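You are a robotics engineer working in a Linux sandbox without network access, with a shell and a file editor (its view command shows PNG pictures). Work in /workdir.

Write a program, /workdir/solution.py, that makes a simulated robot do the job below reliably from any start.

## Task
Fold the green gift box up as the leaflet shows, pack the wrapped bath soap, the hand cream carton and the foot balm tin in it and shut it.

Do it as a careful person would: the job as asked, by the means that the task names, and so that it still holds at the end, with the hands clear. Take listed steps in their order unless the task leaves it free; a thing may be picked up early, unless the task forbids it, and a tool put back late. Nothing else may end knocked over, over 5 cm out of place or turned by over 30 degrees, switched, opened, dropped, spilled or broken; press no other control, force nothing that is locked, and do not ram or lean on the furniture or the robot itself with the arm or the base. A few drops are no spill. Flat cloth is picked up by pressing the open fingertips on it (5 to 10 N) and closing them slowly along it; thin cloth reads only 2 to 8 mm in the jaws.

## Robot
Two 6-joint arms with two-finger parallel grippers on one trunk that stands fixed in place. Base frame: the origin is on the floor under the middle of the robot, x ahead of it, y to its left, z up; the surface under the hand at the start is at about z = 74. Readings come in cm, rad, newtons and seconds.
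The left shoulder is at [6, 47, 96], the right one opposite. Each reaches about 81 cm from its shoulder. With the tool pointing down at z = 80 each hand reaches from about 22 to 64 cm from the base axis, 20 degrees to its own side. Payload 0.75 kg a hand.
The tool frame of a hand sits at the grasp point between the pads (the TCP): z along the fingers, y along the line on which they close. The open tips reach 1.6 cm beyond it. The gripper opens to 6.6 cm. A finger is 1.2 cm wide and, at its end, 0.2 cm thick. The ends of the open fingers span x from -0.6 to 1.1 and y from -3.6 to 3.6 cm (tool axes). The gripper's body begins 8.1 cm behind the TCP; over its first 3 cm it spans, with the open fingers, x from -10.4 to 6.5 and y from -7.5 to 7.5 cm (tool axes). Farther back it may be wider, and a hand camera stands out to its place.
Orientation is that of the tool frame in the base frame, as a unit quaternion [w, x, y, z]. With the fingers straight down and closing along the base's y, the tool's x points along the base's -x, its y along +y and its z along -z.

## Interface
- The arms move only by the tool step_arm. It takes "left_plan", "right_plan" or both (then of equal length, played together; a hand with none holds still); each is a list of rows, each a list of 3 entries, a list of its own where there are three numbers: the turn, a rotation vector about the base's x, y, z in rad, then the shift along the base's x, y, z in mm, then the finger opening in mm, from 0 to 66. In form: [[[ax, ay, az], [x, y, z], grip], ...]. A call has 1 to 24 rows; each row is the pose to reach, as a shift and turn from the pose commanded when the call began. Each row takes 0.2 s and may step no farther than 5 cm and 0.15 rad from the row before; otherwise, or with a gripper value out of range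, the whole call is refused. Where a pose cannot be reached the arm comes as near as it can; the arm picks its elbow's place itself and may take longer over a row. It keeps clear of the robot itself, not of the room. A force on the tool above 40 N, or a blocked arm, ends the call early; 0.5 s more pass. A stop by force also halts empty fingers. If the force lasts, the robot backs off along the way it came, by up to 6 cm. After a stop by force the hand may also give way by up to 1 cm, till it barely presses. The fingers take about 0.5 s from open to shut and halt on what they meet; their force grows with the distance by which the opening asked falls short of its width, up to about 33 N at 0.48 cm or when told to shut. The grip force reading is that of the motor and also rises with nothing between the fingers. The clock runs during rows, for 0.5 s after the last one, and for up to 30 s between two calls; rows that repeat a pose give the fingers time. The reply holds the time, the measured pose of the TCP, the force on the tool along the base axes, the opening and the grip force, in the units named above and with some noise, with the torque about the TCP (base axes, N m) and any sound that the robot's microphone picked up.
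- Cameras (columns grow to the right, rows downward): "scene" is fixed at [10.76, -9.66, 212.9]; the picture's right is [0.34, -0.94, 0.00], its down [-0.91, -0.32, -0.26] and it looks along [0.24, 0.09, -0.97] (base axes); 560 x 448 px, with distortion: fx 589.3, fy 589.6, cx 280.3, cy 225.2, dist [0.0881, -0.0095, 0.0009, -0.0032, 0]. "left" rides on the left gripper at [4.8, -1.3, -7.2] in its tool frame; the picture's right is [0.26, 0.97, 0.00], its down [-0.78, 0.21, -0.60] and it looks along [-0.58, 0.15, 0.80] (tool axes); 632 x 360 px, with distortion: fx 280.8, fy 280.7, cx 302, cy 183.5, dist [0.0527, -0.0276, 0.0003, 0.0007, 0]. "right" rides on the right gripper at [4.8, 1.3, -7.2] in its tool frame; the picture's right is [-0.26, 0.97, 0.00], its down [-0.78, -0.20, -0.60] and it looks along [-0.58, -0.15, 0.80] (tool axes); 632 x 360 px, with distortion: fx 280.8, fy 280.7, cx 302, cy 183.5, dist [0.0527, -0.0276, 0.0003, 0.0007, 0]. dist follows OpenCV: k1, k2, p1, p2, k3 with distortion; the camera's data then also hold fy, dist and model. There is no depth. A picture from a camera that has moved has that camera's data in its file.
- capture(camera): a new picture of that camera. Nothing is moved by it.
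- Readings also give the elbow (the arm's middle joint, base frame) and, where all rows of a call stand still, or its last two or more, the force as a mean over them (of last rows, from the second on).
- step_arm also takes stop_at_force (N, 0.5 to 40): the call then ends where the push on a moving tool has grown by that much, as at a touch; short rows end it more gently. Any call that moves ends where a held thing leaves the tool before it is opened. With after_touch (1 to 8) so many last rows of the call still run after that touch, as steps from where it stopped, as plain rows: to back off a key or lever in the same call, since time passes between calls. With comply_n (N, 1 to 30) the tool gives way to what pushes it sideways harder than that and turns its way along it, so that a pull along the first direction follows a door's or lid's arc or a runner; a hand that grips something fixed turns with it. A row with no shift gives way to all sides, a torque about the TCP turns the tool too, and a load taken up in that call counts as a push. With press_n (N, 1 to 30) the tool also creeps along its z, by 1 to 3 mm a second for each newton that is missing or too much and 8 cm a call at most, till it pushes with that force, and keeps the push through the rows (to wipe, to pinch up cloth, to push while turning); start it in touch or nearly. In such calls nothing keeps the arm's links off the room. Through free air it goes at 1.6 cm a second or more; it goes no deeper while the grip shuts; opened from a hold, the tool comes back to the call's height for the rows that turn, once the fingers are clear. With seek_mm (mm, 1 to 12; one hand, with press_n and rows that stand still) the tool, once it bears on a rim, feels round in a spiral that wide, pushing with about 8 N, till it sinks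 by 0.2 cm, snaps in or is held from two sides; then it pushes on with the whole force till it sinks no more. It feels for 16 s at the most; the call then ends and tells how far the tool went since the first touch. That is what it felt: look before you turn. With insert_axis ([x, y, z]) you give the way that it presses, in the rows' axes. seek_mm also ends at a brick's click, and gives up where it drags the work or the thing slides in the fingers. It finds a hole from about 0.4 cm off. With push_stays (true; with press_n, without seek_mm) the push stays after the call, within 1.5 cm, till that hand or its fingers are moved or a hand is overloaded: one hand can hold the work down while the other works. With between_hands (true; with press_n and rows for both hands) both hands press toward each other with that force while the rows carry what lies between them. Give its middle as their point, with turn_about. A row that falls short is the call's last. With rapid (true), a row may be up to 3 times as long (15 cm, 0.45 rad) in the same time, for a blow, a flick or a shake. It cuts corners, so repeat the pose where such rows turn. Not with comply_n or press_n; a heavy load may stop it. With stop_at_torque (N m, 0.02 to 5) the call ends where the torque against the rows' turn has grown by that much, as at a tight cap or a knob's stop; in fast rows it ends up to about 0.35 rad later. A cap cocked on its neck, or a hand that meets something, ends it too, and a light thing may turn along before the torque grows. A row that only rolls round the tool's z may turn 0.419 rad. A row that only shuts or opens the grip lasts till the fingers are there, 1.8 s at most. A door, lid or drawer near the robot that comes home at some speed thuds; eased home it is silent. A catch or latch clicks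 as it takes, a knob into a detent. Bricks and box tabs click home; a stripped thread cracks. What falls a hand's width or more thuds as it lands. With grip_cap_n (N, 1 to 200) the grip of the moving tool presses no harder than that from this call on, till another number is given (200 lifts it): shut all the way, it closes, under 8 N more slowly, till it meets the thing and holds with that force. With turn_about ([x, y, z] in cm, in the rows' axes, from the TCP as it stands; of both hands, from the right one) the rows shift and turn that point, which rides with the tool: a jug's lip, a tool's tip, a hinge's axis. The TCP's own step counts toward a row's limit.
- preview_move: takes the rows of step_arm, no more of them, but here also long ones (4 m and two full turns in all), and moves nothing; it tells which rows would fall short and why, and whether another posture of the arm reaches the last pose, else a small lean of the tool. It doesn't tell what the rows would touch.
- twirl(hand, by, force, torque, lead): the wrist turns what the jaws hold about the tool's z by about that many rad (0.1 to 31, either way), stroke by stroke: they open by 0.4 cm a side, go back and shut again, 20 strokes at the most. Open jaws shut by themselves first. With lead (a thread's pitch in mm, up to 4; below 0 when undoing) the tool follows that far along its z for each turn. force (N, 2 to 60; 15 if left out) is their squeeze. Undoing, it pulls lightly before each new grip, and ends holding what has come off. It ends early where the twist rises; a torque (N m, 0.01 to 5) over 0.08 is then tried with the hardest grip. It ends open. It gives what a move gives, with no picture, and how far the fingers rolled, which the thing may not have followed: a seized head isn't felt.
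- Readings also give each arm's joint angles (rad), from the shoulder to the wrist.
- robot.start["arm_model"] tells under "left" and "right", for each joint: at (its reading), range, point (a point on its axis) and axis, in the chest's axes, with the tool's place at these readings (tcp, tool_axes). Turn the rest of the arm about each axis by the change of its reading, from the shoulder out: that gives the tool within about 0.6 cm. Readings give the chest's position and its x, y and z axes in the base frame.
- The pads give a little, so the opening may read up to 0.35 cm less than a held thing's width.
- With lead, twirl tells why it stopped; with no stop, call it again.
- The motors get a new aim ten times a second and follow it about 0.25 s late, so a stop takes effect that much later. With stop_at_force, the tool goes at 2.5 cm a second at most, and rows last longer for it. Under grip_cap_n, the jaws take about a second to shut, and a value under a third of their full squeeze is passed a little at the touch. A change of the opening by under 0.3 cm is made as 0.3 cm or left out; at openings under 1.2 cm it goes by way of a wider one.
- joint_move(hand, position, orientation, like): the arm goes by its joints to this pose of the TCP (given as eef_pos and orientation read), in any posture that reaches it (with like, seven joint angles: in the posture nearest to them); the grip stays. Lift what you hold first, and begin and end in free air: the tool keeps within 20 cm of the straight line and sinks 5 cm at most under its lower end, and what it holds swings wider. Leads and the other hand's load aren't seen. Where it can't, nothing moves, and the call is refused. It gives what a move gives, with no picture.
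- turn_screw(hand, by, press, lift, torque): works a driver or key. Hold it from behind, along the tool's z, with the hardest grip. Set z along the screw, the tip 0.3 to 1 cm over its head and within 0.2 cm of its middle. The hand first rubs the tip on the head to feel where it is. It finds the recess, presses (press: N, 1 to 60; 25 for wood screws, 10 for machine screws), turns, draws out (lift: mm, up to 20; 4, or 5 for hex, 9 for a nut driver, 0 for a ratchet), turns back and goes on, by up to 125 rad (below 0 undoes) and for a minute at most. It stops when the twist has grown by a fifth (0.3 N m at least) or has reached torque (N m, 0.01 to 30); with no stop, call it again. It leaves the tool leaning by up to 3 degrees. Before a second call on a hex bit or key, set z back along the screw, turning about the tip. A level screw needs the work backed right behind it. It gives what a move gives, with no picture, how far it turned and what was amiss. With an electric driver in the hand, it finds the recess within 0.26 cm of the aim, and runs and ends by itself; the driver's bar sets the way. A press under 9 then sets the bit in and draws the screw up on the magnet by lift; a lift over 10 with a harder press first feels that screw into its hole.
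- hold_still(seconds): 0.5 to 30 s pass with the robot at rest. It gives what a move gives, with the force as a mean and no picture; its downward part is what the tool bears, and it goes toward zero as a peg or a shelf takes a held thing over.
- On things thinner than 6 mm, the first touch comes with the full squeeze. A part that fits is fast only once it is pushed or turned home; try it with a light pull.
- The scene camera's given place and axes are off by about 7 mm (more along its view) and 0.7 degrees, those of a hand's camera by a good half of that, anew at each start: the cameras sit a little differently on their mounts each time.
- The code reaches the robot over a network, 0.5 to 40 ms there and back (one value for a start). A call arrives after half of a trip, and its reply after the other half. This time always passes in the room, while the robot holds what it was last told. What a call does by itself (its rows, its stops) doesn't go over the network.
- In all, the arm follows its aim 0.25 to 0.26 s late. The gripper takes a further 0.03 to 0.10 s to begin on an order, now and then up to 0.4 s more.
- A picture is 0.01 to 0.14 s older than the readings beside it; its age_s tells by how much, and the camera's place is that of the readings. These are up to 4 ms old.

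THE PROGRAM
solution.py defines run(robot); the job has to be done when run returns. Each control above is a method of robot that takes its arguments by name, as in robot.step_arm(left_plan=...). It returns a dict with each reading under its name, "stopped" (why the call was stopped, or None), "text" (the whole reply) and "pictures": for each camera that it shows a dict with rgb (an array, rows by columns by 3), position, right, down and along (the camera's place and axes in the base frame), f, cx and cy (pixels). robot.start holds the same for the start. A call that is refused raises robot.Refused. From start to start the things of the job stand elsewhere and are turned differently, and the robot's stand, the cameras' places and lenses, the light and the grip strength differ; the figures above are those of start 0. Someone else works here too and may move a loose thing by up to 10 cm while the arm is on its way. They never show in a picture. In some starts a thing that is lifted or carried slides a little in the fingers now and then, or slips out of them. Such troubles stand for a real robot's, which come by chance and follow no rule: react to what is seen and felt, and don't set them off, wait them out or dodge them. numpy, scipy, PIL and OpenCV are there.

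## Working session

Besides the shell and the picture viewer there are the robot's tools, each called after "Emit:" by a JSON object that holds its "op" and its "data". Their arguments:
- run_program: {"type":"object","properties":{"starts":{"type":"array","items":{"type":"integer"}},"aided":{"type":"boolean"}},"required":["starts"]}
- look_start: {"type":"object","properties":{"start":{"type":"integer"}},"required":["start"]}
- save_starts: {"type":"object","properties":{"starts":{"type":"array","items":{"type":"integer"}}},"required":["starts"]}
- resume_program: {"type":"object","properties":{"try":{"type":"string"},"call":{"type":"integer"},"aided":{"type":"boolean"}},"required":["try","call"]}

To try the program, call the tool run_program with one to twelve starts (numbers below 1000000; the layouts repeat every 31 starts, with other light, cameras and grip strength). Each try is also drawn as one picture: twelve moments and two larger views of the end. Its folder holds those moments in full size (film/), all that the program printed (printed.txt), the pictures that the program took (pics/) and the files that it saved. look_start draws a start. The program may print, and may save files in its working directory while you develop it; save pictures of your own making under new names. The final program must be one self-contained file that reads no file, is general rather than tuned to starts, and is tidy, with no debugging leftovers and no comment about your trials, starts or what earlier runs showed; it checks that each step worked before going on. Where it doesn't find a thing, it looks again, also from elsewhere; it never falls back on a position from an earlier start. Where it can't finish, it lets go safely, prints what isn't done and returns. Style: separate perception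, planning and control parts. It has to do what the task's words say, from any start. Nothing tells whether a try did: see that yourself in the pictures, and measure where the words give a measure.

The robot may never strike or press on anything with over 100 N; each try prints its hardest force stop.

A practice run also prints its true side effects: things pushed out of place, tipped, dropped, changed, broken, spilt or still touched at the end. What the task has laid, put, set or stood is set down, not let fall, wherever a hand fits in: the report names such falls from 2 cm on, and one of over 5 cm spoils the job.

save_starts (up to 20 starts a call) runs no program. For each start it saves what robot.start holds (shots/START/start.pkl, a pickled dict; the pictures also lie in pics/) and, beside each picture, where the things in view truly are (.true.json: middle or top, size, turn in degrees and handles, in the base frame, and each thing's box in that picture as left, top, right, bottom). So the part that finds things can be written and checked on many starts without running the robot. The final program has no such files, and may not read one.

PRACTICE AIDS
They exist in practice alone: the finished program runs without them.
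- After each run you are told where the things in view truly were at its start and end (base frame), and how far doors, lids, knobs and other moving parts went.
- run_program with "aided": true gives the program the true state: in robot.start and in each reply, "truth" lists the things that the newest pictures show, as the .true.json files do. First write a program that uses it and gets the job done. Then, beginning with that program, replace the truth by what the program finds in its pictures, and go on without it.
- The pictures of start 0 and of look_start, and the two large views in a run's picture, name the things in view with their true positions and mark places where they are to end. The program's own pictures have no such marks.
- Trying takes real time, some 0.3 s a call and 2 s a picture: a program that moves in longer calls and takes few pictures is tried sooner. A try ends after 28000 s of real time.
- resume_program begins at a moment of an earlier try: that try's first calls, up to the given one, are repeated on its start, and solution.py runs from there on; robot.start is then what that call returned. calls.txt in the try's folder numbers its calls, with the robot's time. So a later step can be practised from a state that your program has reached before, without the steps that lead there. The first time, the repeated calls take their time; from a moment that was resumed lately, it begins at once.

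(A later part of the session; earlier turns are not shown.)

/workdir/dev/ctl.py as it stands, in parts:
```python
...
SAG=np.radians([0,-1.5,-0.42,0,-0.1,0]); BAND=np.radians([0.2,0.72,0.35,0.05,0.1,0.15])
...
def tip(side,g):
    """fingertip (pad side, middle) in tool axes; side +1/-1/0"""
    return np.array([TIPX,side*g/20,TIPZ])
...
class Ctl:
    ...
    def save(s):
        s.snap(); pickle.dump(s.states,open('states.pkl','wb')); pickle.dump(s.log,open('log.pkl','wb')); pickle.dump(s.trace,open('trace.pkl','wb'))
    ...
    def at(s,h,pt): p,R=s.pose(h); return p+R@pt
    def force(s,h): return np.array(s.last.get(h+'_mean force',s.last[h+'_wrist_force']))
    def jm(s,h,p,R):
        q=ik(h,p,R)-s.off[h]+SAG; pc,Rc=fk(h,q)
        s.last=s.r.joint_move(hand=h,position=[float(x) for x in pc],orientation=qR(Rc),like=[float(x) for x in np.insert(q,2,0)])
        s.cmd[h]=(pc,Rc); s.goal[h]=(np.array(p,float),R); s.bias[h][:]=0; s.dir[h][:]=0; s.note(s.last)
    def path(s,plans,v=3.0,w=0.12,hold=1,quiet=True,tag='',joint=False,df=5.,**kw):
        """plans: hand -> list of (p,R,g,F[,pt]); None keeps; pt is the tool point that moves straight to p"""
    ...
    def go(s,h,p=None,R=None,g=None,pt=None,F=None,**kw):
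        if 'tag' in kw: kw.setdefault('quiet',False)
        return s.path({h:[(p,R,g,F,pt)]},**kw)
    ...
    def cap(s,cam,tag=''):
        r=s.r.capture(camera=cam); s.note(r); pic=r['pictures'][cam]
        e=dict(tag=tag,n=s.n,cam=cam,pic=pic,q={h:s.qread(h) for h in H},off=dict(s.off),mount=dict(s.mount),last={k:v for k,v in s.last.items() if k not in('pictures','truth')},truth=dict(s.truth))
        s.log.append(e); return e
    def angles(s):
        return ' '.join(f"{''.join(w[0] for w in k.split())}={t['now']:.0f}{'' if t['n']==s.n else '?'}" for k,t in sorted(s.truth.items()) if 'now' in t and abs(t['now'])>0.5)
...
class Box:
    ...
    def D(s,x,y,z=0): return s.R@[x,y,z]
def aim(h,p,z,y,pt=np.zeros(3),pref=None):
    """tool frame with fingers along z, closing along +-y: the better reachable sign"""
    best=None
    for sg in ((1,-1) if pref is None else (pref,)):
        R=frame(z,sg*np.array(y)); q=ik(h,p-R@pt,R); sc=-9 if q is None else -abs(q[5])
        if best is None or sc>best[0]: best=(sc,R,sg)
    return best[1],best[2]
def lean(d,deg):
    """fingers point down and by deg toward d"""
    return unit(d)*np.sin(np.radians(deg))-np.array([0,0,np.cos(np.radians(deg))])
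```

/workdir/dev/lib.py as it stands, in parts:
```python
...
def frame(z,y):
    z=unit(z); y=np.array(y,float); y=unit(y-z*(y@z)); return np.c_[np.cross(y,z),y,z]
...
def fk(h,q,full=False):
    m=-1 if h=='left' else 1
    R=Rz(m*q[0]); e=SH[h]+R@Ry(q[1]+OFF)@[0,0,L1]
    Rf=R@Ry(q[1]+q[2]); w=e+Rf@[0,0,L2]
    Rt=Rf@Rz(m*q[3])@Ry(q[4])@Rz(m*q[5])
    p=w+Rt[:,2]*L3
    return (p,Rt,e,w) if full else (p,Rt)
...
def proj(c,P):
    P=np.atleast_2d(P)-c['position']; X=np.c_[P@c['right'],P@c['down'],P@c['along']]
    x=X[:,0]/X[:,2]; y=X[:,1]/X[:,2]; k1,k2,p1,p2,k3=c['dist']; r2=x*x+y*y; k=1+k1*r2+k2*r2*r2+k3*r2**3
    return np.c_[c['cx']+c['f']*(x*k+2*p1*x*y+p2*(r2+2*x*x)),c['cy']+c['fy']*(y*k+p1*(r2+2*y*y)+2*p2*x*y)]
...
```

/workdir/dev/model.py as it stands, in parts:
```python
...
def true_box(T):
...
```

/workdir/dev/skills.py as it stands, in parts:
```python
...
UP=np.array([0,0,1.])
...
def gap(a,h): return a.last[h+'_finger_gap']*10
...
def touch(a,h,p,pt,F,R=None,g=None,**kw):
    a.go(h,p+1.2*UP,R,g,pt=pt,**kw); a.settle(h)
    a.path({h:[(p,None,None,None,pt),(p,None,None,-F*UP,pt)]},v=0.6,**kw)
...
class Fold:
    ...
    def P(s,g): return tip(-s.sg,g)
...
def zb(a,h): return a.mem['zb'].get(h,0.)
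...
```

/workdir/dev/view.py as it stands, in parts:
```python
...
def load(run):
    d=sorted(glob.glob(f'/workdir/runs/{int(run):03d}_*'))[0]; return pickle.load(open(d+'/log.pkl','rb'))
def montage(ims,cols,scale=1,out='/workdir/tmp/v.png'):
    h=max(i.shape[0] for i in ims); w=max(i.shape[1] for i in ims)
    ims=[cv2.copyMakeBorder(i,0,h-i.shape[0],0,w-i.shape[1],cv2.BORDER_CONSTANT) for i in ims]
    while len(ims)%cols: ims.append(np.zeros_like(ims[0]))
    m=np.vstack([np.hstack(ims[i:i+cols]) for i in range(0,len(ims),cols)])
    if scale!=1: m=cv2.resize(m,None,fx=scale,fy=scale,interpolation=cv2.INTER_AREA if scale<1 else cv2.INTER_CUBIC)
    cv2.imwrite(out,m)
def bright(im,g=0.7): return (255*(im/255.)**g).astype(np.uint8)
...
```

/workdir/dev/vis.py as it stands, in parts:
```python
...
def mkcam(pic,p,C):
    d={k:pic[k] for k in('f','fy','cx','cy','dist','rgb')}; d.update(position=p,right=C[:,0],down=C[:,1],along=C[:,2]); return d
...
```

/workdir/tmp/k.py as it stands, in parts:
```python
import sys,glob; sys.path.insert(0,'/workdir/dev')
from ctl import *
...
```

```bash
cd /workdir; cat > tmp/hand.py <<'E'
import sys; sys.path.insert(0,'/workdir/dev')
from ctl import *; from view import *
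L=load(33); ims=[]
for e in L:
    p,R=fk('right',e['q']['right']+e['off']['right']); m=e['mount']['right']; c=mkcam(e['pic'],p+R@m[0],R@m[1])
    p,R=fk('left',e['q']['left']+e['off']['left']); ax=0 if e['tag']=='0' else 1
    s=14; U,V=np.meshgrid(np.arange(-15,15,1/s),np.arange(-32,4,1/s)); P=p+U.reshape(-1,1)*R[:,ax]+V.reshape(-1,1)*R[:,2]
    uv=proj(c,P).astype(np.float32).reshape(*U.shape,2); im=bright(cv2.remap(c['rgb'],uv[...,0],uv[...,1],cv2.INTER_CUBIC)[:,:,::-1].copy(),0.45)
    for x in range(-15,15,5): cv2.line(im,((x+15)*s,0),((x+15)*s,999),(0,255,255),1); cv2.putText(im,'xy'[ax]+str(x),((x+15)*s,12),0,0.4,(0,0,255))
    for z in range(-30,4,5): cv2.line(im,(0,(z+32)*s),(999,(z+32)*s),(0,255,255),1); cv2.putText(im,str(z),(0,(z+32)*s),0,0.4,(0,0,255))
    print(R.T@(c['position']-p)); ims.append(im)
montage(ims,3)
E
python3 tmp/hand.py
```

```text
[  5.67 -36.77  -8.38]
[36.53  5.63 -8.32]
[-36.49  -5.74  -8.33]
```

View /workdir/tmp/v.png

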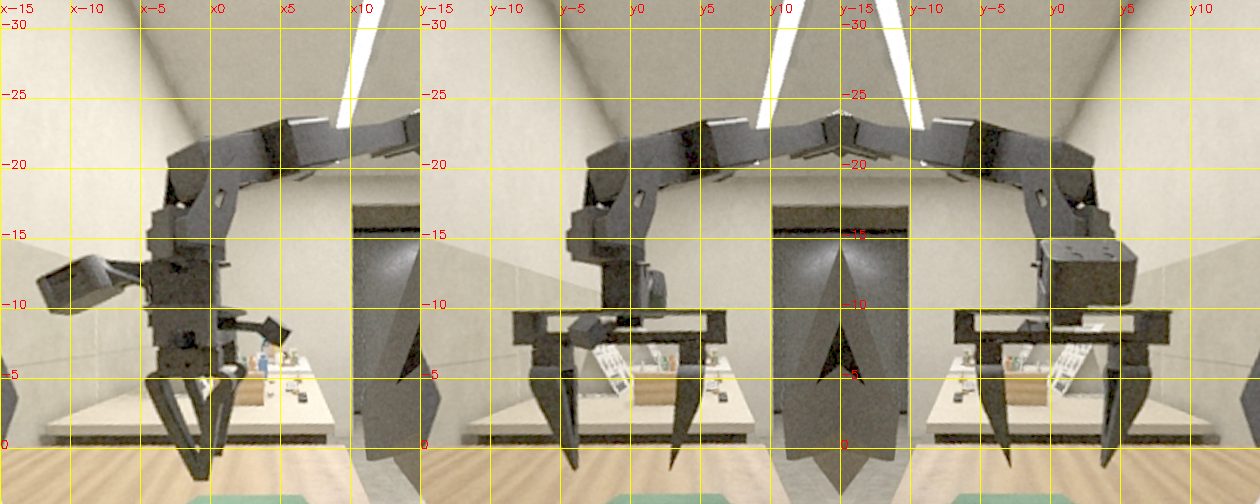

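```bash
cd /workdir; cat >> dev/skills.py <<'E'
def balls(h,p,R,g):
    y=g/20; m=-1 if h=='left' else 1
    S=[(-0.2,k,-8.5,2.4) for k in(-5.8,-2,2,5.8)]+[(-8.7,0,-11.6,3.5),(-4.5,0,-12,2),(4.9,1.3*m,-8.2,1.7),(-0.6,0,-12,3.6),(-0.6,0,-16,3.6),(0,0,-20.5,3.4)]
    for k in(-1,1): S+=[(-0.2,k*(y+1.6),-5,2.8),(0,k*(y+0.9),-1.9,1.7),(0.3,k*(y+0.3),0.6,0.9)]
    S=np.array(S); P=p+S[:,:3]@R.T; _,_,e,w=fk(h,ik(h,p,R),True)
    return np.vstack([np.c_[P,S[:,3]]]+[np.r_[w+(e-w)*t,3.2] for t in(0.15,0.3,0.45)])
def apart(A,B): return (np.linalg.norm(A[:,None,:3]-B[None,:,:3],axis=2)-A[:,None,3]-B[None,:,3]).min()
def reach(a,h,p,R,pt=np.zeros(3)):
    q=ik(h,p-R@pt,R)
    if q is None: return -1
    q=q-a.off[h]+SAG; return min((q-LO).min(),(HI-q).min()-0.015,q[2]-OFF-0.15)
def pin(a,h,B,spots,avoid,N=22):
    C=tip(0,0); best=None; o='left' if h=='right' else 'right'; A=np.vstack([balls(o,*x) for x in avoid])
    for x,y in spots:
      p=B.P(x,y,0.3+zb(a,h))
      for az in(-20,0,20):
        d=rot('z',az)@B.D(0,1 if h=='right' else -1)
        for L in(20,30):
          for roll in range(0,360,45):
            R=frame(lean(d,L),np.cross(UP,d))@rot('z',roll)
            if reach(a,h,p,R,C)<0.08 or reach(a,h,p+8*UP,R,C)<0.05: continue
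            S=balls(h,p-R@C,R,0); far=np.linalg.norm(S[:,:3]-p,axis=1)>4; l=np.array([B.L(x) for x in S[far,:3]]); r=S[far,3]
            walls=np.where((np.abs(l[:,1])<10.5+r)&(np.abs(l[:,0])>3.5-r),5.6,0.5)
            if (l[:,2]-r*0.75-walls).min()<0 or (S[:,0]-S[:,3])[S[:,2]<90].min()<18: continue
            sc=min(apart(S,A),4)-0.1*abs(x)-0.002*abs(az)-0.1*abs(ik(h,p-R@C,R)[5])
            if best is None or sc>best[0]: best=(sc,p,R,(x,y,az,L,roll,round(apart(S,A),1)))
    _,p,R,info=best
    a.go(h,p+8*UP,R,0,pt=C,joint=True); touch(a,h,p,C,N); print('  pin',h,info,B.L(a.at(h,C)),a.force(h))
E
cat > solution.py <<'E'
import sys; sys.path.insert(0,'/workdir/dev')
from skills import *
def run(robot):
  a=Ctl(robot,('032',231)); h='right'
  try:
    B=true_box(a.truth); u=B.D(0,1); X=-2
    _,sg=aim(h,B.P(X,-10,3),lean(u,30),u); R=lambda l:frame(lean(u,l),sg*u); Q=lambda g:tip(-sg,g)
    pin(a,'left',B,[(x,2) for x in(0,2,4,-2)],[(B.P(X,-8.8,2.5)-R(5)@Q(g),R(5),g) for g in(10,45)])
    def st(tag): a.cap(h,tag); b=true_box(a.truth); print('   ',a.n,tag,a.angles(),b.L(a.at(h,Q(gap(a,h)))),gap(a,h),a.force(h).round(),b.c[:2],round(np.degrees(b.a),1))
    p=B.P(X,-20.6,0); a.go(h,p+8*UP,R(40),45,pt=Q(45),joint=True); touch(a,h,p,Q(45),4); st('down'); z=a.at(h,Q(45))[2]-74
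    for y,F in [(-19.5,4),(-19.3,9),(-19,14)]:
        a.go(h,B.P(X,y,z),pt=Q(45),F=-3*UP+F*u,v=0.4,df=2); st('push')
    for k in(0.5,1.5,3):
        a.go(h,B.P(X,-19.3+k*k/22,z+k),pt=Q(45),F=8*u+UP*k*0.7,v=0.3); st('rise')
  finally: a.save()
E
```

```text
(no output)
```

Emit:
{"op": "resume_program", "data": {"try": "032_start26", "call": 231, "aided": true}}

```text
start 26: the program ran to its end; ended at 384 s after 24 calls; force stops 3, the hardest at 49 N; side effects: gb box is still touched; picture: runs/034_start26/film.png
truly, at the start (base frame, cm): green gift box middle [43.5, 16.5, 74.1], turned 0.0 degrees; wrapped bath soap middle [48.9, -17.0, 75.1], turned -152.0 degrees; green gift box inside top [43.5, 16.7, 74.3], turned 0.0 degrees; hand cream carton middle [35.0, -32.4, 75.1], turned 73.0 degrees; foot balm tin middle [38.2, -21.6, 75.1], turned 2.0 degrees; green gift box left front ear middle [31.2, 5.3, 74.1], turned to -0.0 degrees (shut 90.0, open 0.0); green gift box left side middle [31.2, 16.6, 74.1], turned to 0.0 degrees (shut 90.0, open 0.0); green gift box front wall middle [43.5, 5.2, 74.1], turned to -0.0 degrees (shut 90.0, open 0.0); green gift box wall top middle [43.4, 2.2, 74.1], turned to -0.0 degrees (shut 90.0, open 0.0); green gift box inner wall middle [43.4, -0.8, 74.1], turned to -0.0 degrees (shut 90.0, open 0.0); green gift box left back ear middle [31.3, 27.9, 74.1], turned to 0.0 degrees (shut 90.0, open 0.0); green gift box back wall middle [43.6, 27.8, 74.1], turned to -0.0 degrees (shut 90.0, open 0.0); green gift box right front ear middle [55.8, 5.1, 74.1], turned to -0.0 degrees (shut 90.0, open 0.0); green gift box right side middle [55.9, 16.4, 74.1], turned to 0.0 degrees (shut 90.0,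 open 0.0); green gift box right back ear middle [55.9, 27.7, 74.1], turned to 0.0 degrees (shut 90.0, open 0.0); green gift box left lid wing middle [32.5, 39.1, 74.1], turned to 0.0 degrees (shut 90.0, open 0.0)
truly, at the end (base frame, cm): green gift box middle [37.7, 8.8, 74.2], turned -5.0 degrees; wrapped bath soap middle [48.9, -17.0, 75.1], turned -152.0 degrees; green gift box inside top [37.8, 8.9, 74.3], turned -5.0 degrees; hand cream carton middle [35.0, -32.4, 75.1], turned 73.0 degrees; foot balm tin middle [38.4, -21.6, 75.1], turned 0.0 degrees; green gift box inner wall middle [36.1, -8.4, 74.3], turned to 0.1 degrees (shut 90.0, open 0.0); green gift box wall top middle [36.4, -5.5, 74.2], turned to 0.2 degrees (shut 90.0, open 0.0); green gift box right side middle [47.6, 7.8, 76.8], turned to 84.3 degrees (shut 90.0, open 0.0); green gift box front wall middle [36.7, -2.5, 74.2], turned to 1.0 degrees (shut 90.0, open 0.0); green gift box right back ear middle [45.5, 16.7, 77.1], turned to 83.4 degrees (shut 90.0, open 0.0); green gift box back wall middle [38.8, 20.0, 74.1], turned to -0.0 degrees (shut 90.0, open 0.0); green gift box left side middle [27.8, 9.7, 76.8], turned to 82.8 degrees (shut 90.0, open 0.0); green gift box left back ear middle [31.5, 18.4, 77.1], turned to 76.4 degrees (shut 90.0, open 0.0); green gift box left front ear middle [29.9, 0.7, 77.1], turned to 81.9 degrees (shut 90.0, open 0.0); green gift box right front ear middle [44.0, -1.2, 77.1], turned to 69.1 degrees (shut 90.0, open 0.0); green gift box lid middle [39.8, 30.8, 74.1], turned to 0.0 degrees (shut 90.0, open 0.0)
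truly, parts that move: green gift box left front ear turns from 90 (shut) to 0 (open) degrees: -0 at the start, -5.3 to 152.7 on the way, 81.9 at the end; green gift box left side turns from 90 (shut) to 0 (open) degrees: 0 at the start, 0 to 92.7 on the way, 82.8 at the end; green gift box front wall turns from 90 (shut) to 0 (open) degrees: -0 at the start, -0 to 1 on the way, 1 at the end; green gift box wall top turns from 90 (shut) to 0 (open) degrees: -0 at the start, -0.1 to 0.2 on the way, 0.2 at the end; green gift box inner wall turns from 90 (shut) to 0 (open) degrees: -0 at the start, -0 to 0.1 on the way, 0.1 at the end; green gift box left back ear turns from 90 (shut) to 0 (open) degrees: 0 at the start, -5.3 to 138.8 on the way, 76.4 at the end; green gift box back wall turns from 90 (shut) to 0 (open) degrees: -0 at the start, -0.4 to 0.2 on the way, -0 at the end; green gift box right front ear turns from 90 (shut) to 0 (open) degrees: -0 at the start, -1.4 to 137 on the way, 69.1 at the end
  pin left (0, 2, 0, 30, 270, np.float64(-0.5)) [-0.11  2.08  0.5 ] [ 1.8  0.  23.9]
#239  r d[ 0.74 -6.03 -0.51] r[-17.7 -10.9  -9.7] F[-2. -0.  1.] g4.5/0.0 ["right hand out of reach, approached as far as the arm can: row 1 (row 1: the arm can't tak"]
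#241  r d[0. 0. 0.] r[0. 0. 0.] F[ 1. -0.  3.] g4.46/0.1 ['stopped in row 9 (right hand): the force on the tool passed its limit at 49 N (the reading']
#242  r d[0. 0. 0.] r[0. 0. 0.] F[ 1. -2.  4.] g4.46/0.2 ['stopped in row 6 (right hand): the force on the tool passed its limit at 44 N (the reading']
    243 down lbe=77 lfe=82 ls=83 rbe=84 rfe=69 rs=84 [ -6.13 -22.58   0.43] 44.6 [ 1. -2.  4.] [37.1  6.7] -5.5
    245 push lbe=77 lfe=82 ls=83 rbe=84 rfe=69 rs=84 [ -3.08 -19.78   0.45] 44.6 [-7. -6.  9.] [37.3  7.2] -5.1
    247 push lbe=76 lfe=82 ls=83 rbe=84 rfe=69 rs=84 [ -3.05 -19.83   0.42] 45.4 [-3. -6.  6.] [37.5  7.7] -4.7
    249 push lbe=76 lfe=82 ls=83 rbe=83 rfe=69 rs=84 [ -3.09 -19.87   0.43] 45.4 [-2. -6.  4.] [37.7  8.6] -5.3
    251 rise fw=1 lbe=76 lfe=82 ls=83 rbe=83 rfe=69 rs=84 [ -2.93 -19.77   1.46] 45.0 [ 4.  3. -3.] [37.7  8.8] -5.4
    253 rise fw=1 lbe=76 lfe=82 ls=83 rbe=83 rfe=69 rs=84 [ -2.86 -19.81   2.56] 45.0 [ 4.  3. -3.] [37.7  8.8] -5.4
    255 rise fw=1 lbe=76 lfe=82 ls=83 rbe=83 rfe=69 rs=84 [ -2.76 -19.66   4.18] 45.0 [ 2.  1. -3.] [37.7  8.8] -5.4
```

```bash
cd /workdir; ls; ls dev; wc -l dev/*.py solution.py; ls runs | tail -5
```

```text
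dev
pics
runs
shots
solution.py
start0
tmp
__pycache__
ctl.py
lib.py
model.py
skills.py
view.py
vis.py
  154 dev/ctl.py
  116 dev/lib.py
   48 dev/model.py
  142 dev/skills.py
   21 dev/view.py
   68 dev/vis.py
   15 solution.py
  564 total
030_start26
031_start26
032_start26
033_start26
034_start26
```

```bash
cd /workdir; cat dev/lib.py; cat dev/ctl.py
```

```text
import numpy as np, cv2, pickle, os, json
from scipy.spatial.transform import Rotation as Rot
np.set_printoptions(precision=2,suppress=True,linewidth=200)
H=('left','right')
def Rq(q): return Rot.from_quat([q[1],q[2],q[3],q[0]]).as_matrix()
def qR(R):
    q=Rot.from_matrix(R).as_quat(); return [float(q[3]),float(q[0]),float(q[1]),float(q[2])]
def rot(ax,deg): return Rot.from_euler(ax,deg,degrees=True).as_matrix()
def rv(R): return Rot.from_matrix(R).as_rotvec()
def Rv(w): return Rot.from_rotvec(w).as_matrix()
def unit(v): v=np.array(v,float); return v/np.linalg.norm(v)
DOWN=np.diag([-1.,1,-1])
def frame(z,y):
    z=unit(z); y=np.array(y,float); y=unit(y-z*(y@z)); return np.c_[np.cross(y,z),y,z]
SH={'left':np.array([6,47,96.]),'right':np.array([6,-47,96.])}
L1=np.hypot(30,6); L2=30.; L3=20.; OFF=np.arctan2(6,30)
LO=np.array([-3.054,-1.815,0.035,-3.054,-1.8326,-3.054]); HI=np.array([3.054,1.2217,3.1067,3.054,2.199,3.054])
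def Rx(a): c,s=np.cos(a),np.sin(a); return np.array([[1,0,0],[0,c,-s],[0,s,c]])
def Ry(a): c,s=np.cos(a),np.sin(a); return np.array([[c,0,s],[0,1,0],[-s,0,c]])
def Rz(a): c,s=np.cos(a),np.sin(a); return np.array([[c,-s,0],[s,c,0],[0,0,1]])
def fk(h,q,full=False):
    m=-1 if h=='left' else 1
    R=Rz(m*q[0]); e=SH[h]+R@Ry(q[1]+OFF)@[0,0,L1]
    Rf=R@Ry(q[1]+q[2]); w=e+Rf@[0,0,L2]
    Rt=Rf@Rz(m*q[3])@Ry(q[4])@Rz(m*q[5])
    p=w+Rt[:,2]*L3
    return (p,Rt,e,w) if full else (p,Rt)
def ik(h,p,R,flip=False):
    m=-1 if h=='left' else 1
    w=np.array(p)-R[:,2]*L3-SH[h]; d=np.linalg.norm(w)
    if d>L1+L2-1e-6: return None
    a=np.arctan2(w[1],w[0]); t=np.arctan2(np.hypot(w[0],w[1]),w[2])
    u=t-np.arccos((L1*L1+d*d-L2*L2)/(2*L1*d)); f=t+np.arccos((L2*L2+d*d-L1*L1)/(2*L2*d))
    M=(Rz(a)@Ry(f)).T@R
    b=np.arccos(np.clip(M[2,2],-1,1)); s=-1 if flip else 1
    return np.array([m*a,u-OFF,f-u+OFF,m*np.arctan2(s*M[1,2],s*M[0,2]),s*b,m*np.arctan2(s*M[2,1],-s*M[2,0])])
def margin(h,p,R):
    q=ik(h,p,R)
    if q is None: return -1
    return min((q-LO).min(),(HI-q).min(),q[2]-OFF-0.15)
def q6(r,h): return np.delete(np.array(r[h+'_joint angles']),2)
def proj(c,P):
    P=np.atleast_2d(P)-c['position']; X=np.c_[P@c['right'],P@c['down'],P@c['along']]
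    x=X[:,0]/X[:,2]; y=X[:,1]/X[:,2]; k1,k2,p1,p2,k3=c['dist']; r2=x*x+y*y; k=1+k1*r2+k2*r2*r2+k3*r2**3
    return np.c_[c['cx']+c['f']*(x*k+2*p1*x*y+p2*(r2+2*x*x)),c['cy']+c['fy']*(y*k+p1*(r2+2*y*y)+2*p2*x*y)]
class A:
    def __init__(s,robot,resume=None):
        s.r=robot; s.last=robot.start; s.n=0; s.log=[]
        s.p={h:np.array(s.last[h+'_eef_pos'],float) for h in H}
        s.R={h:Rq(s.last[h+'_orientation']) for h in H}
        s.g={'left':66,'right':66}; s.truth={}; s.states={}
        if resume:
            st=pickle.load(open(f'/workdir/runs/{resume[0]}/states.pkl','rb'))
            s.p,s.R,s.g,s.truth,s.last=st[resume[1]]; s.n=resume[1]; s.states={k:v for k,v in st.items() if k<=s.n}
        else: s.note(robot.start,0)
    def note(s,r,inc=1):
        s.n+=inc
        for t in r.get('truth',[]): s.truth[t['name'].replace('green gift box ','')]=t
        s.states[s.n]=pickle.loads(pickle.dumps((s.p,s.R,s.g,s.truth,{k:v for k,v in s.last.items() if k!='pictures'})))
    def save(s):
        pickle.dump(s.states,open('states.pkl','wb')); pickle.dump(s.log,open('log.pkl','wb'))
    def pos(s,h): return np.array(s.last[h+'_eef_pos'])
    def ori(s,h): return Rq(s.last[h+'_orientation'])
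    def path(s,plans,v=3.0,w=0.14,hold=0,quiet=False,**kw):
        """plans: hand -> list of (p,R,g); equal length"""
        rows={h:[] for h in plans}; cur={h:(s.p[h],s.R[h],s.g[h]) for h in plans}
        for k in range(len(next(iter(plans.values())))):
            nx={}
            for h in plans:
                p,R,g=plans[h][k]; nx[h]=(cur[h][0] if p is None else np.array(p,float),cur[h][1] if R is None else R,cur[h][2] if g is None else g)
            n=int(max(max(np.linalg.norm(nx[h][0]-cur[h][0])/v,np.linalg.norm(rv(nx[h][1]@cur[h][1].T))/w) for h in plans)-1e-9)+1
            for h in plans:
                a,b=cur[h],nx[h]; ww=rv(b[1]@a[1].T)
                for i in range(1,n+1): rows[h].append((a[0]+(b[0]-a[0])*i/n,Rv(ww*i/n)@a[1],b[2]))
            cur=nx
        for h in plans:
            rows[h]+=[rows[h][-1]]*hold
            mm=min(margin(h,r[0],r[1]) for r in rows[h])
            if mm<0: print('!! IK margin',h,mm)
        N=len(next(iter(rows.values())))
        for i in range(0,N,24):
            arg={h+'_plan':[[[float(x) for x in rv(R@s.R[h].T)],[float(x) for x in (p-s.p[h])*10],float(g)] for p,R,g in rows[h][i:i+24]] for h in plans}
            s.last=s.r.step_arm(**arg,**kw)
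            for h in plans: s.p[h],s.R[h],s.g[h]=rows[h][i:i+24][-1]
            extra=[l for l in s.last['text'].split('\n') if not l.startswith(('t:','left_','right_','chest','left joints','right joints'))]
            if s.last['stopped']:
                for h in plans: s.p[h]=s.pos(h); s.R[h]=s.ori(h)
            s.note(s.last)
            if not quiet or extra:
                for h in plans: print(f"#{s.n} {h[0]} cmd{s.p[h]} d{s.pos(h)-s.p[h]} r{np.degrees(rv(s.ori(h)@s.R[h].T)).round(1)} F{s.last[h+'_wrist_force']} g{s.last[h+'_finger_gap']}",s.last['stopped'] or '',extra or '')
            if s.last['stopped']: break
        return s.last
    def go(s,h,p=None,R=None,g=None,**kw): return s.path({h:[(p,R,g)]},**kw)
    def cap(s,cam,tag=''):
        r=s.r.capture(camera=cam); s.note(r); pic=r['pictures'][cam]
        s.log.append(dict(tag=tag,n=s.n,cam=cam,pic=pic,last={k:v for k,v in s.last.items() if k not in('pictures','truth')},cmd=(dict(s.p),dict(s.R)),truth=dict(s.truth)))
        return pic
    def angles(s):
        return {k:t['now'] for k,t in s.truth.items() if 'now' in t and abs(t['now'])>0.5}
def boxpose(T):
    """true pose of a flat blank from a truth dict"""
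    b=T['green gift box']; c=np.array(b['centre'],float); a=np.radians(b['yaw'])
    ref={'left side':(-9.65,0),'right side':(9.65,0),'front wall':(0,-8.65),'back wall':(0,8.65)}
    return c,a
def rectify(pic,c,a,ext=(-18,18,-24,38),s=20,z=74.25):
    xs=np.arange(ext[0],ext[1],1/s); ys=np.arange(ext[2],ext[3],1/s)
    X,Y=np.meshgrid(xs[::-1],ys[::-1],indexing='ij')
    P=np.c_[X.ravel(),Y.ravel(),0*X.ravel()]@Rz(a).T+[c[0],c[1],z]
    uv=proj(pic,P).astype(np.float32).reshape(*X.shape,2)
    d=(P-pic['position']); bad=((d@pic['along'])/np.linalg.norm(d,axis=1)<0.55).reshape(X.shape); uv[bad]=-10
    return cv2.remap(pic['rgb'],uv[...,0],uv[...,1],cv2.INTER_CUBIC)
def _jm(s,h,p,R):
    q=ik(h,p,R); s.last=s.r.joint_move(hand=h,position=[float(x) for x in p],orientation=qR(R),like=[float(x) for x in np.insert(q,2,0)])
    s.p[h]=np.array(p,float); s.R[h]=R; s.note(s.last)
    print(f"#{s.n} jm {h[0]} d{s.pos(h)-s.p[h]} r{np.degrees(rv(s.ori(h)@s.R[h].T)).round(1)}")
A.jm=_jm
from lib import *
from vis import *
SAG=np.radians([0,-1.5,-0.42,0,-0.1,0]); BAND=np.radians([0.2,0.72,0.35,0.05,0.1,0.15])
TIPZ=1.6; TIPX=0.33
def tip(side,g):
    """fingertip (pad side, middle) in tool axes; side +1/-1/0"""
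    return np.array([TIPX,side*g/20,TIPZ])
STIFF=np.array([90,286,215,60,90,15.])
def wind(h,q,F):
    """joint deflection that makes the fingertip exert F"""
    if not F.any(): return np.zeros(6)
    t=lambda q:(lambda p,R:p+R[:,2]*TIPZ)(*fk(h,q)); p=t(q)
    return np.array([(t(q+d)-p)@F/1e-5/100 for d in np.eye(6)*1e-5])/STIFF
class Ctl:
    KEYS=('cmd','goal','g','off','bias','dir','mount','truth','last','n','mem','F')
    def __init__(s,robot,resume=None):
        s.r=robot; s.F={h:np.zeros(3) for h in H}; s.log=[]; s.states={}; s.trace=[]
        if resume:
            import glob
            d=sorted(glob.glob(f'/workdir/runs/{resume[0]}*'))[0]
            st=pickle.load(open(d+'/states.pkl','rb'))
            for k,v in pickle.loads(st[resume[1]]).items(): setattr(s,k,v)
            s.states={k:v for k,v in st.items() if k<=s.n}
            s.last=robot.start
            for t in robot.start.get('truth',[]): s.truth[t['name'].replace('green gift box ','')]=t
            return
        s.last=robot.start; s.n=0; s.truth={}; s.mem={}
        s.off={h:np.zeros(6) for h in H}; s.bias={h:np.zeros(6) for h in H}; s.dir={h:np.zeros(6) for h in H}
        s.mount=dict(MOUNT); s.g={h:66 for h in H}
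        s.goal={h:s.pose(h) for h in H}; s.cmd={h:fk(h,s.qread(h)+SAG) for h in H}
        s.note(robot.start,0)
    def note(s,r,inc=1):
        s.n+=inc
        for t in r.get('truth',[]): s.truth[t['name'].replace('green gift box ','')]=dict(t,n=s.n)
        s.snap()
    def snap(s):
        d={k:getattr(s,k) for k in s.KEYS}; d['last']={k:v for k,v in s.last.items() if k not in('pictures','truth')}; s.states[s.n]=pickle.dumps(d)
    def save(s):
        s.snap(); pickle.dump(s.states,open('states.pkl','wb')); pickle.dump(s.log,open('log.pkl','wb')); pickle.dump(s.trace,open('trace.pkl','wb'))
    def qread(s,h):
        q=ik(h,np.array(s.last[h+'_eef_pos']),Rq(s.last[h+'_orientation'])); q0=q6(s.last,h)
        return q if q is not None and np.abs(q-q0).max()<0.03 else q0
    def pose(s,h): return fk(h,s.qread(h)+s.off[h])
    def at(s,h,pt): p,R=s.pose(h); return p+R@pt
    def force(s,h): return np.array(s.last.get(h+'_mean force',s.last[h+'_wrist_force']))
    def jm(s,h,p,R):
        q=ik(h,p,R)-s.off[h]+SAG; pc,Rc=fk(h,q)
        s.last=s.r.joint_move(hand=h,position=[float(x) for x in pc],orientation=qR(Rc),like=[float(x) for x in np.insert(q,2,0)])
        s.cmd[h]=(pc,Rc); s.goal[h]=(np.array(p,float),R); s.bias[h][:]=0; s.dir[h][:]=0; s.note(s.last)
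    def path(s,plans,v=3.0,w=0.12,hold=1,quiet=True,tag='',joint=False,df=5.,**kw):
        """plans: hand -> list of (p,R,g,F[,pt]); None keeps; pt is the tool point that moves straight to p"""
        rows={h:[] for h in plans}; cur={h:(*s.goal[h],s.g[h],s.F[h]) for h in plans}
        for k in range(len(next(iter(plans.values())))):
            nx={}; pts={}
            for h in plans:
                p,R,g,F,pt=(tuple(plans[h][k])+(None,None))[:5]; c=cur[h]; pt=pts[h]=np.zeros(3) if pt is None else pt; R=c[1] if R is None else R
                nx[h]=((c[0]+c[1]@pt if p is None else np.array(p,float))-R@pt,R,c[2] if g is None else g,c[3] if F is None else np.array(F,float))
            n=int(max(max(np.linalg.norm(nx[h][0]-cur[h][0])/v,np.linalg.norm(rv(nx[h][1]@cur[h][1].T))/w,np.linalg.norm(nx[h][3]-cur[h][3])/df) for h in plans)-1e-9)+1
            if joint:
                Q={h:(ik(h,*cur[h][:2]),ik(h,*nx[h][:2])) for h in plans}
                for h in plans:
                    if Q[h][1] is None: s.save(); raise RuntimeError(f'unreachable {h} {nx[h][0]}')
                    F=[fk(h,Q[h][0]+(Q[h][1]-Q[h][0])*t) for t in np.linspace(0,1,21)]
                    n=max(n,int(max(max(np.linalg.norm(a[0]-b[0])/v,np.linalg.norm(rv(a[1]@b[1].T))/w) for a,b in zip(F,F[1:]))*20)+1)
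            for h in plans:
                a,b=cur[h],nx[h]; ww=rv(b[1]@a[1].T); pt=pts[h]
                for i in range(1,n+1):
                    t=i/n; R=Rv(ww*t)@a[1]; p=(a[0]+a[1]@pt)*(1-t)+(b[0]+b[1]@pt)*t-R@pt
                    if joint: p,R=fk(h,Q[h][0]+(Q[h][1]-Q[h][0])*t)
                    rows[h].append((p,R,b[2],a[3]*(1-t)+b[3]*t))
            cur=nx
        cm={h:[] for h in plans}
        for h in plans:
            rows[h]+=[rows[h][-1]]*hold; q0=ik(h,*s.goal[h]); q0=q0+wind(h,q0,s.F[h])
            for p,R,g,F in rows[h]:
                q=ik(h,p,R)
                if q is None or margin(h,p,R)<-0.01: s.save(); raise RuntimeError(f'unreachable {h} {p} {q}')
                wd=wind(h,q,F); q=q+wd; s.dir[h]=np.where(np.abs(wd)>BAND*0.7,np.sign(wd),np.clip(s.dir[h]+(q-q0)/0.002,-1,1)); q0=q
                cm[h].append(fk(h,q-s.off[h]+SAG+s.bias[h]+BAND*s.dir[h]))
        while True:
            prev={h:[s.cmd[h]]+cm[h] for h in plans}
            bad=[i for i in range(len(cm[h])) if any(np.linalg.norm(prev[h][i+1][0]-prev[h][i][0])>4.9 or np.linalg.norm(rv(prev[h][i+1][1]@prev[h][i][1].T))>0.147 for h in plans)]
            if not bad: break
            for i in bad[::-1]:
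                for h in plans: A,B=prev[h][i:i+2]; cm[h].insert(i,((A[0]+B[0])/2,Rv(rv(B[1]@A[1].T)/2)@A[1])); rows[h].insert(i,rows[h][i])
        N=len(next(iter(rows.values())))
        for i in range(0,N,24):
            arg={h+'_plan':[[[float(x) for x in rv(R@s.cmd[h][1].T)],[float(x) for x in (p-s.cmd[h][0])*10],float(r[2])] for (p,R),r in zip(cm[h][i:i+24],rows[h][i:i+24])] for h in plans}
            s.last=s.r.step_arm(**arg,**kw)
            for h in plans: s.cmd[h]=cm[h][i:i+24][-1]; r=rows[h][i:i+24][-1]; s.goal[h]=r[:2]; s.g[h]=r[2]; s.F[h]=r[3]
            extra=[l for l in s.last['text'].split('\n') if not l.startswith(('t:','left_','right_','chest','left joints','right joints','stops so'))]
            if s.last['stopped']:
                for h in plans: s.cmd[h]=fk(h,s.qread(h)+SAG); s.goal[h]=s.pose(h); s.bias[h][:]=0; s.F[h]=np.zeros(3)
            s.note(s.last)
            for h in plans: s.trace.append((s.n,h,ik(h,*s.cmd[h]),s.qread(h),s.dir[h].copy(),s.force(h)))
            if (not quiet and i+24>=N) or extra:
                for h in plans:
                    p,R=s.pose(h); print(f"#{s.n} {tag} {h[0]} d{p-s.goal[h][0]} r{np.degrees(rv(R@s.goal[h][1].T)).round(1)} F{s.force(h).round(0)} g{s.last[h+'_finger_gap']}/{s.last[h+'_grasp_force']}",[e[:90] for e in extra] or '')
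            if s.last['stopped']: break
        return s.last
    def go(s,h,p=None,R=None,g=None,pt=None,F=None,**kw):
        if 'tag' in kw: kw.setdefault('quiet',False)
        return s.path({h:[(p,R,g,F,pt)]},**kw)
    def settle(s,h,tol=0.12,tries=3):
        for i in range(tries):
            if np.linalg.norm(s.pose(h)[0]-s.goal[h][0])<tol: return
            e=ik(h,*s.goal[h])-s.off[h]-s.qread(h); s.bias[h]+=e
            d=np.where(np.abs(e)>0.0015,np.sign(e),s.dir[h]); s.dir[h]=d
            s.go(h,quiet=True)
    def cap(s,cam,tag=''):
        r=s.r.capture(camera=cam); s.note(r); pic=r['pictures'][cam]
        e=dict(tag=tag,n=s.n,cam=cam,pic=pic,q={h:s.qread(h) for h in H},off=dict(s.off),mount=dict(s.mount),last={k:v for k,v in s.last.items() if k not in('pictures','truth')},truth=dict(s.truth))
        s.log.append(e); return e
    def angles(s):
        return ' '.join(f"{''.join(w[0] for w in k.split())}={t['now']:.0f}{'' if t['n']==s.n else '?'}" for k,t in sorted(s.truth.items()) if 'now' in t and abs(t['now'])>0.5)
    def see(s,cam='scene',tag=''):
        s.cap(cam,tag); b=s.truth['green gift box']; print(f'  #{s.n} {tag}:',s.angles(),'| box',b['centre'],b['yaw'],b['tilt'])
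    def calibrate(s,h,c,ang,n=6):
        """dev calibration against the true blank"""
        sg=-1 if h=='left' else 1; E=[]; best=[]
        base=np.degrees(np.arctan2(*(c-SH[h])[1::-1]))
        for yaw,tx,ty,z in [(0,0,10,97),(50,-25,0,92),(-50,25,0,92),(-80*sg,-20*sg,-10,90),(20*sg,20*sg,-20,95),(-30*sg,0,-30,90)][:n]:
            R=rot('z',base)@rot('y',ty)@rot('x',tx)@rot('z',yaw)@DOWN; d=R@unit([-0.33,0,0.94]); t=np.r_[c[:2],74]+d*(z+7-74)/d[2]; p=t-R@[4.8,0,-7.2]
            for k in range(40):
                if margin(h,p,R)>0.12: break
                p=p+unit((SH[h]-p)*[1,1,0])
            (s.jm if not E else lambda *a:s.go(*a,quiet=True,hold=2,joint=True))(h,p,R); E.append(s.cap(h,'cal'))
        m=calib_mount(h,[e['pic'] for e in E]); s.mount[h]=m[:2]; off=np.zeros(6)
        for it in range(2):
            D=[]
            for e in E:
                p,R=fk(h,e['q'][h]+off); r=fit_tool(e['pic'],p,R,m,c,ang,sig=(0.6,0.06) if it==0 else (0.4,0.02))
                if r and r['n']>30: D.append((e['q'][h],p+r['x'][:3],Rv(r['x'][3:])@R,r['sd']))
            def res(z):
                o=[z/np.radians([1.5,0.7,0.7,3,1,3])*0.3]
                for q,p,R,sd in D: a,b=fk(h,q+z); o.append(np.r_[a-p,rv(b@R.T)]/sd)
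                return np.concatenate(o)
            r=least_squares(res,off,loss='soft_l1',f_scale=0.5); off=r.x
        s.off[h]=off; s.goal[h]=s.pose(h); print('cal',h,len(D),np.degrees(off),round(r.cost,1),m[0]-MOUNT[h][0]); s.snap()

class Box:
    def __init__(s,c,a): s.c=np.r_[c[:2],74.]; s.a=a; s.R=Rz(a)
    def P(s,x,y,z=0): return s.c+s.R@[x,y,z]
    def D(s,x,y,z=0): return s.R@[x,y,z]
def aim(h,p,z,y,pt=np.zeros(3),pref=None):
    """tool frame with fingers along z, closing along +-y: the better reachable sign"""
    best=None
    for sg in ((1,-1) if pref is None else (pref,)):
        R=frame(z,sg*np.array(y)); q=ik(h,p-R@pt,R); sc=-9 if q is None else -abs(q[5])
        if best is None or sc>best[0]: best=(sc,R,sg)
    return best[1],best[2]
def lean(d,deg):
    """fingers point down and by deg toward d"""
    return unit(d)*np.sin(np.radians(deg))-np.array([0,0,np.cos(np.radians(deg))])
```

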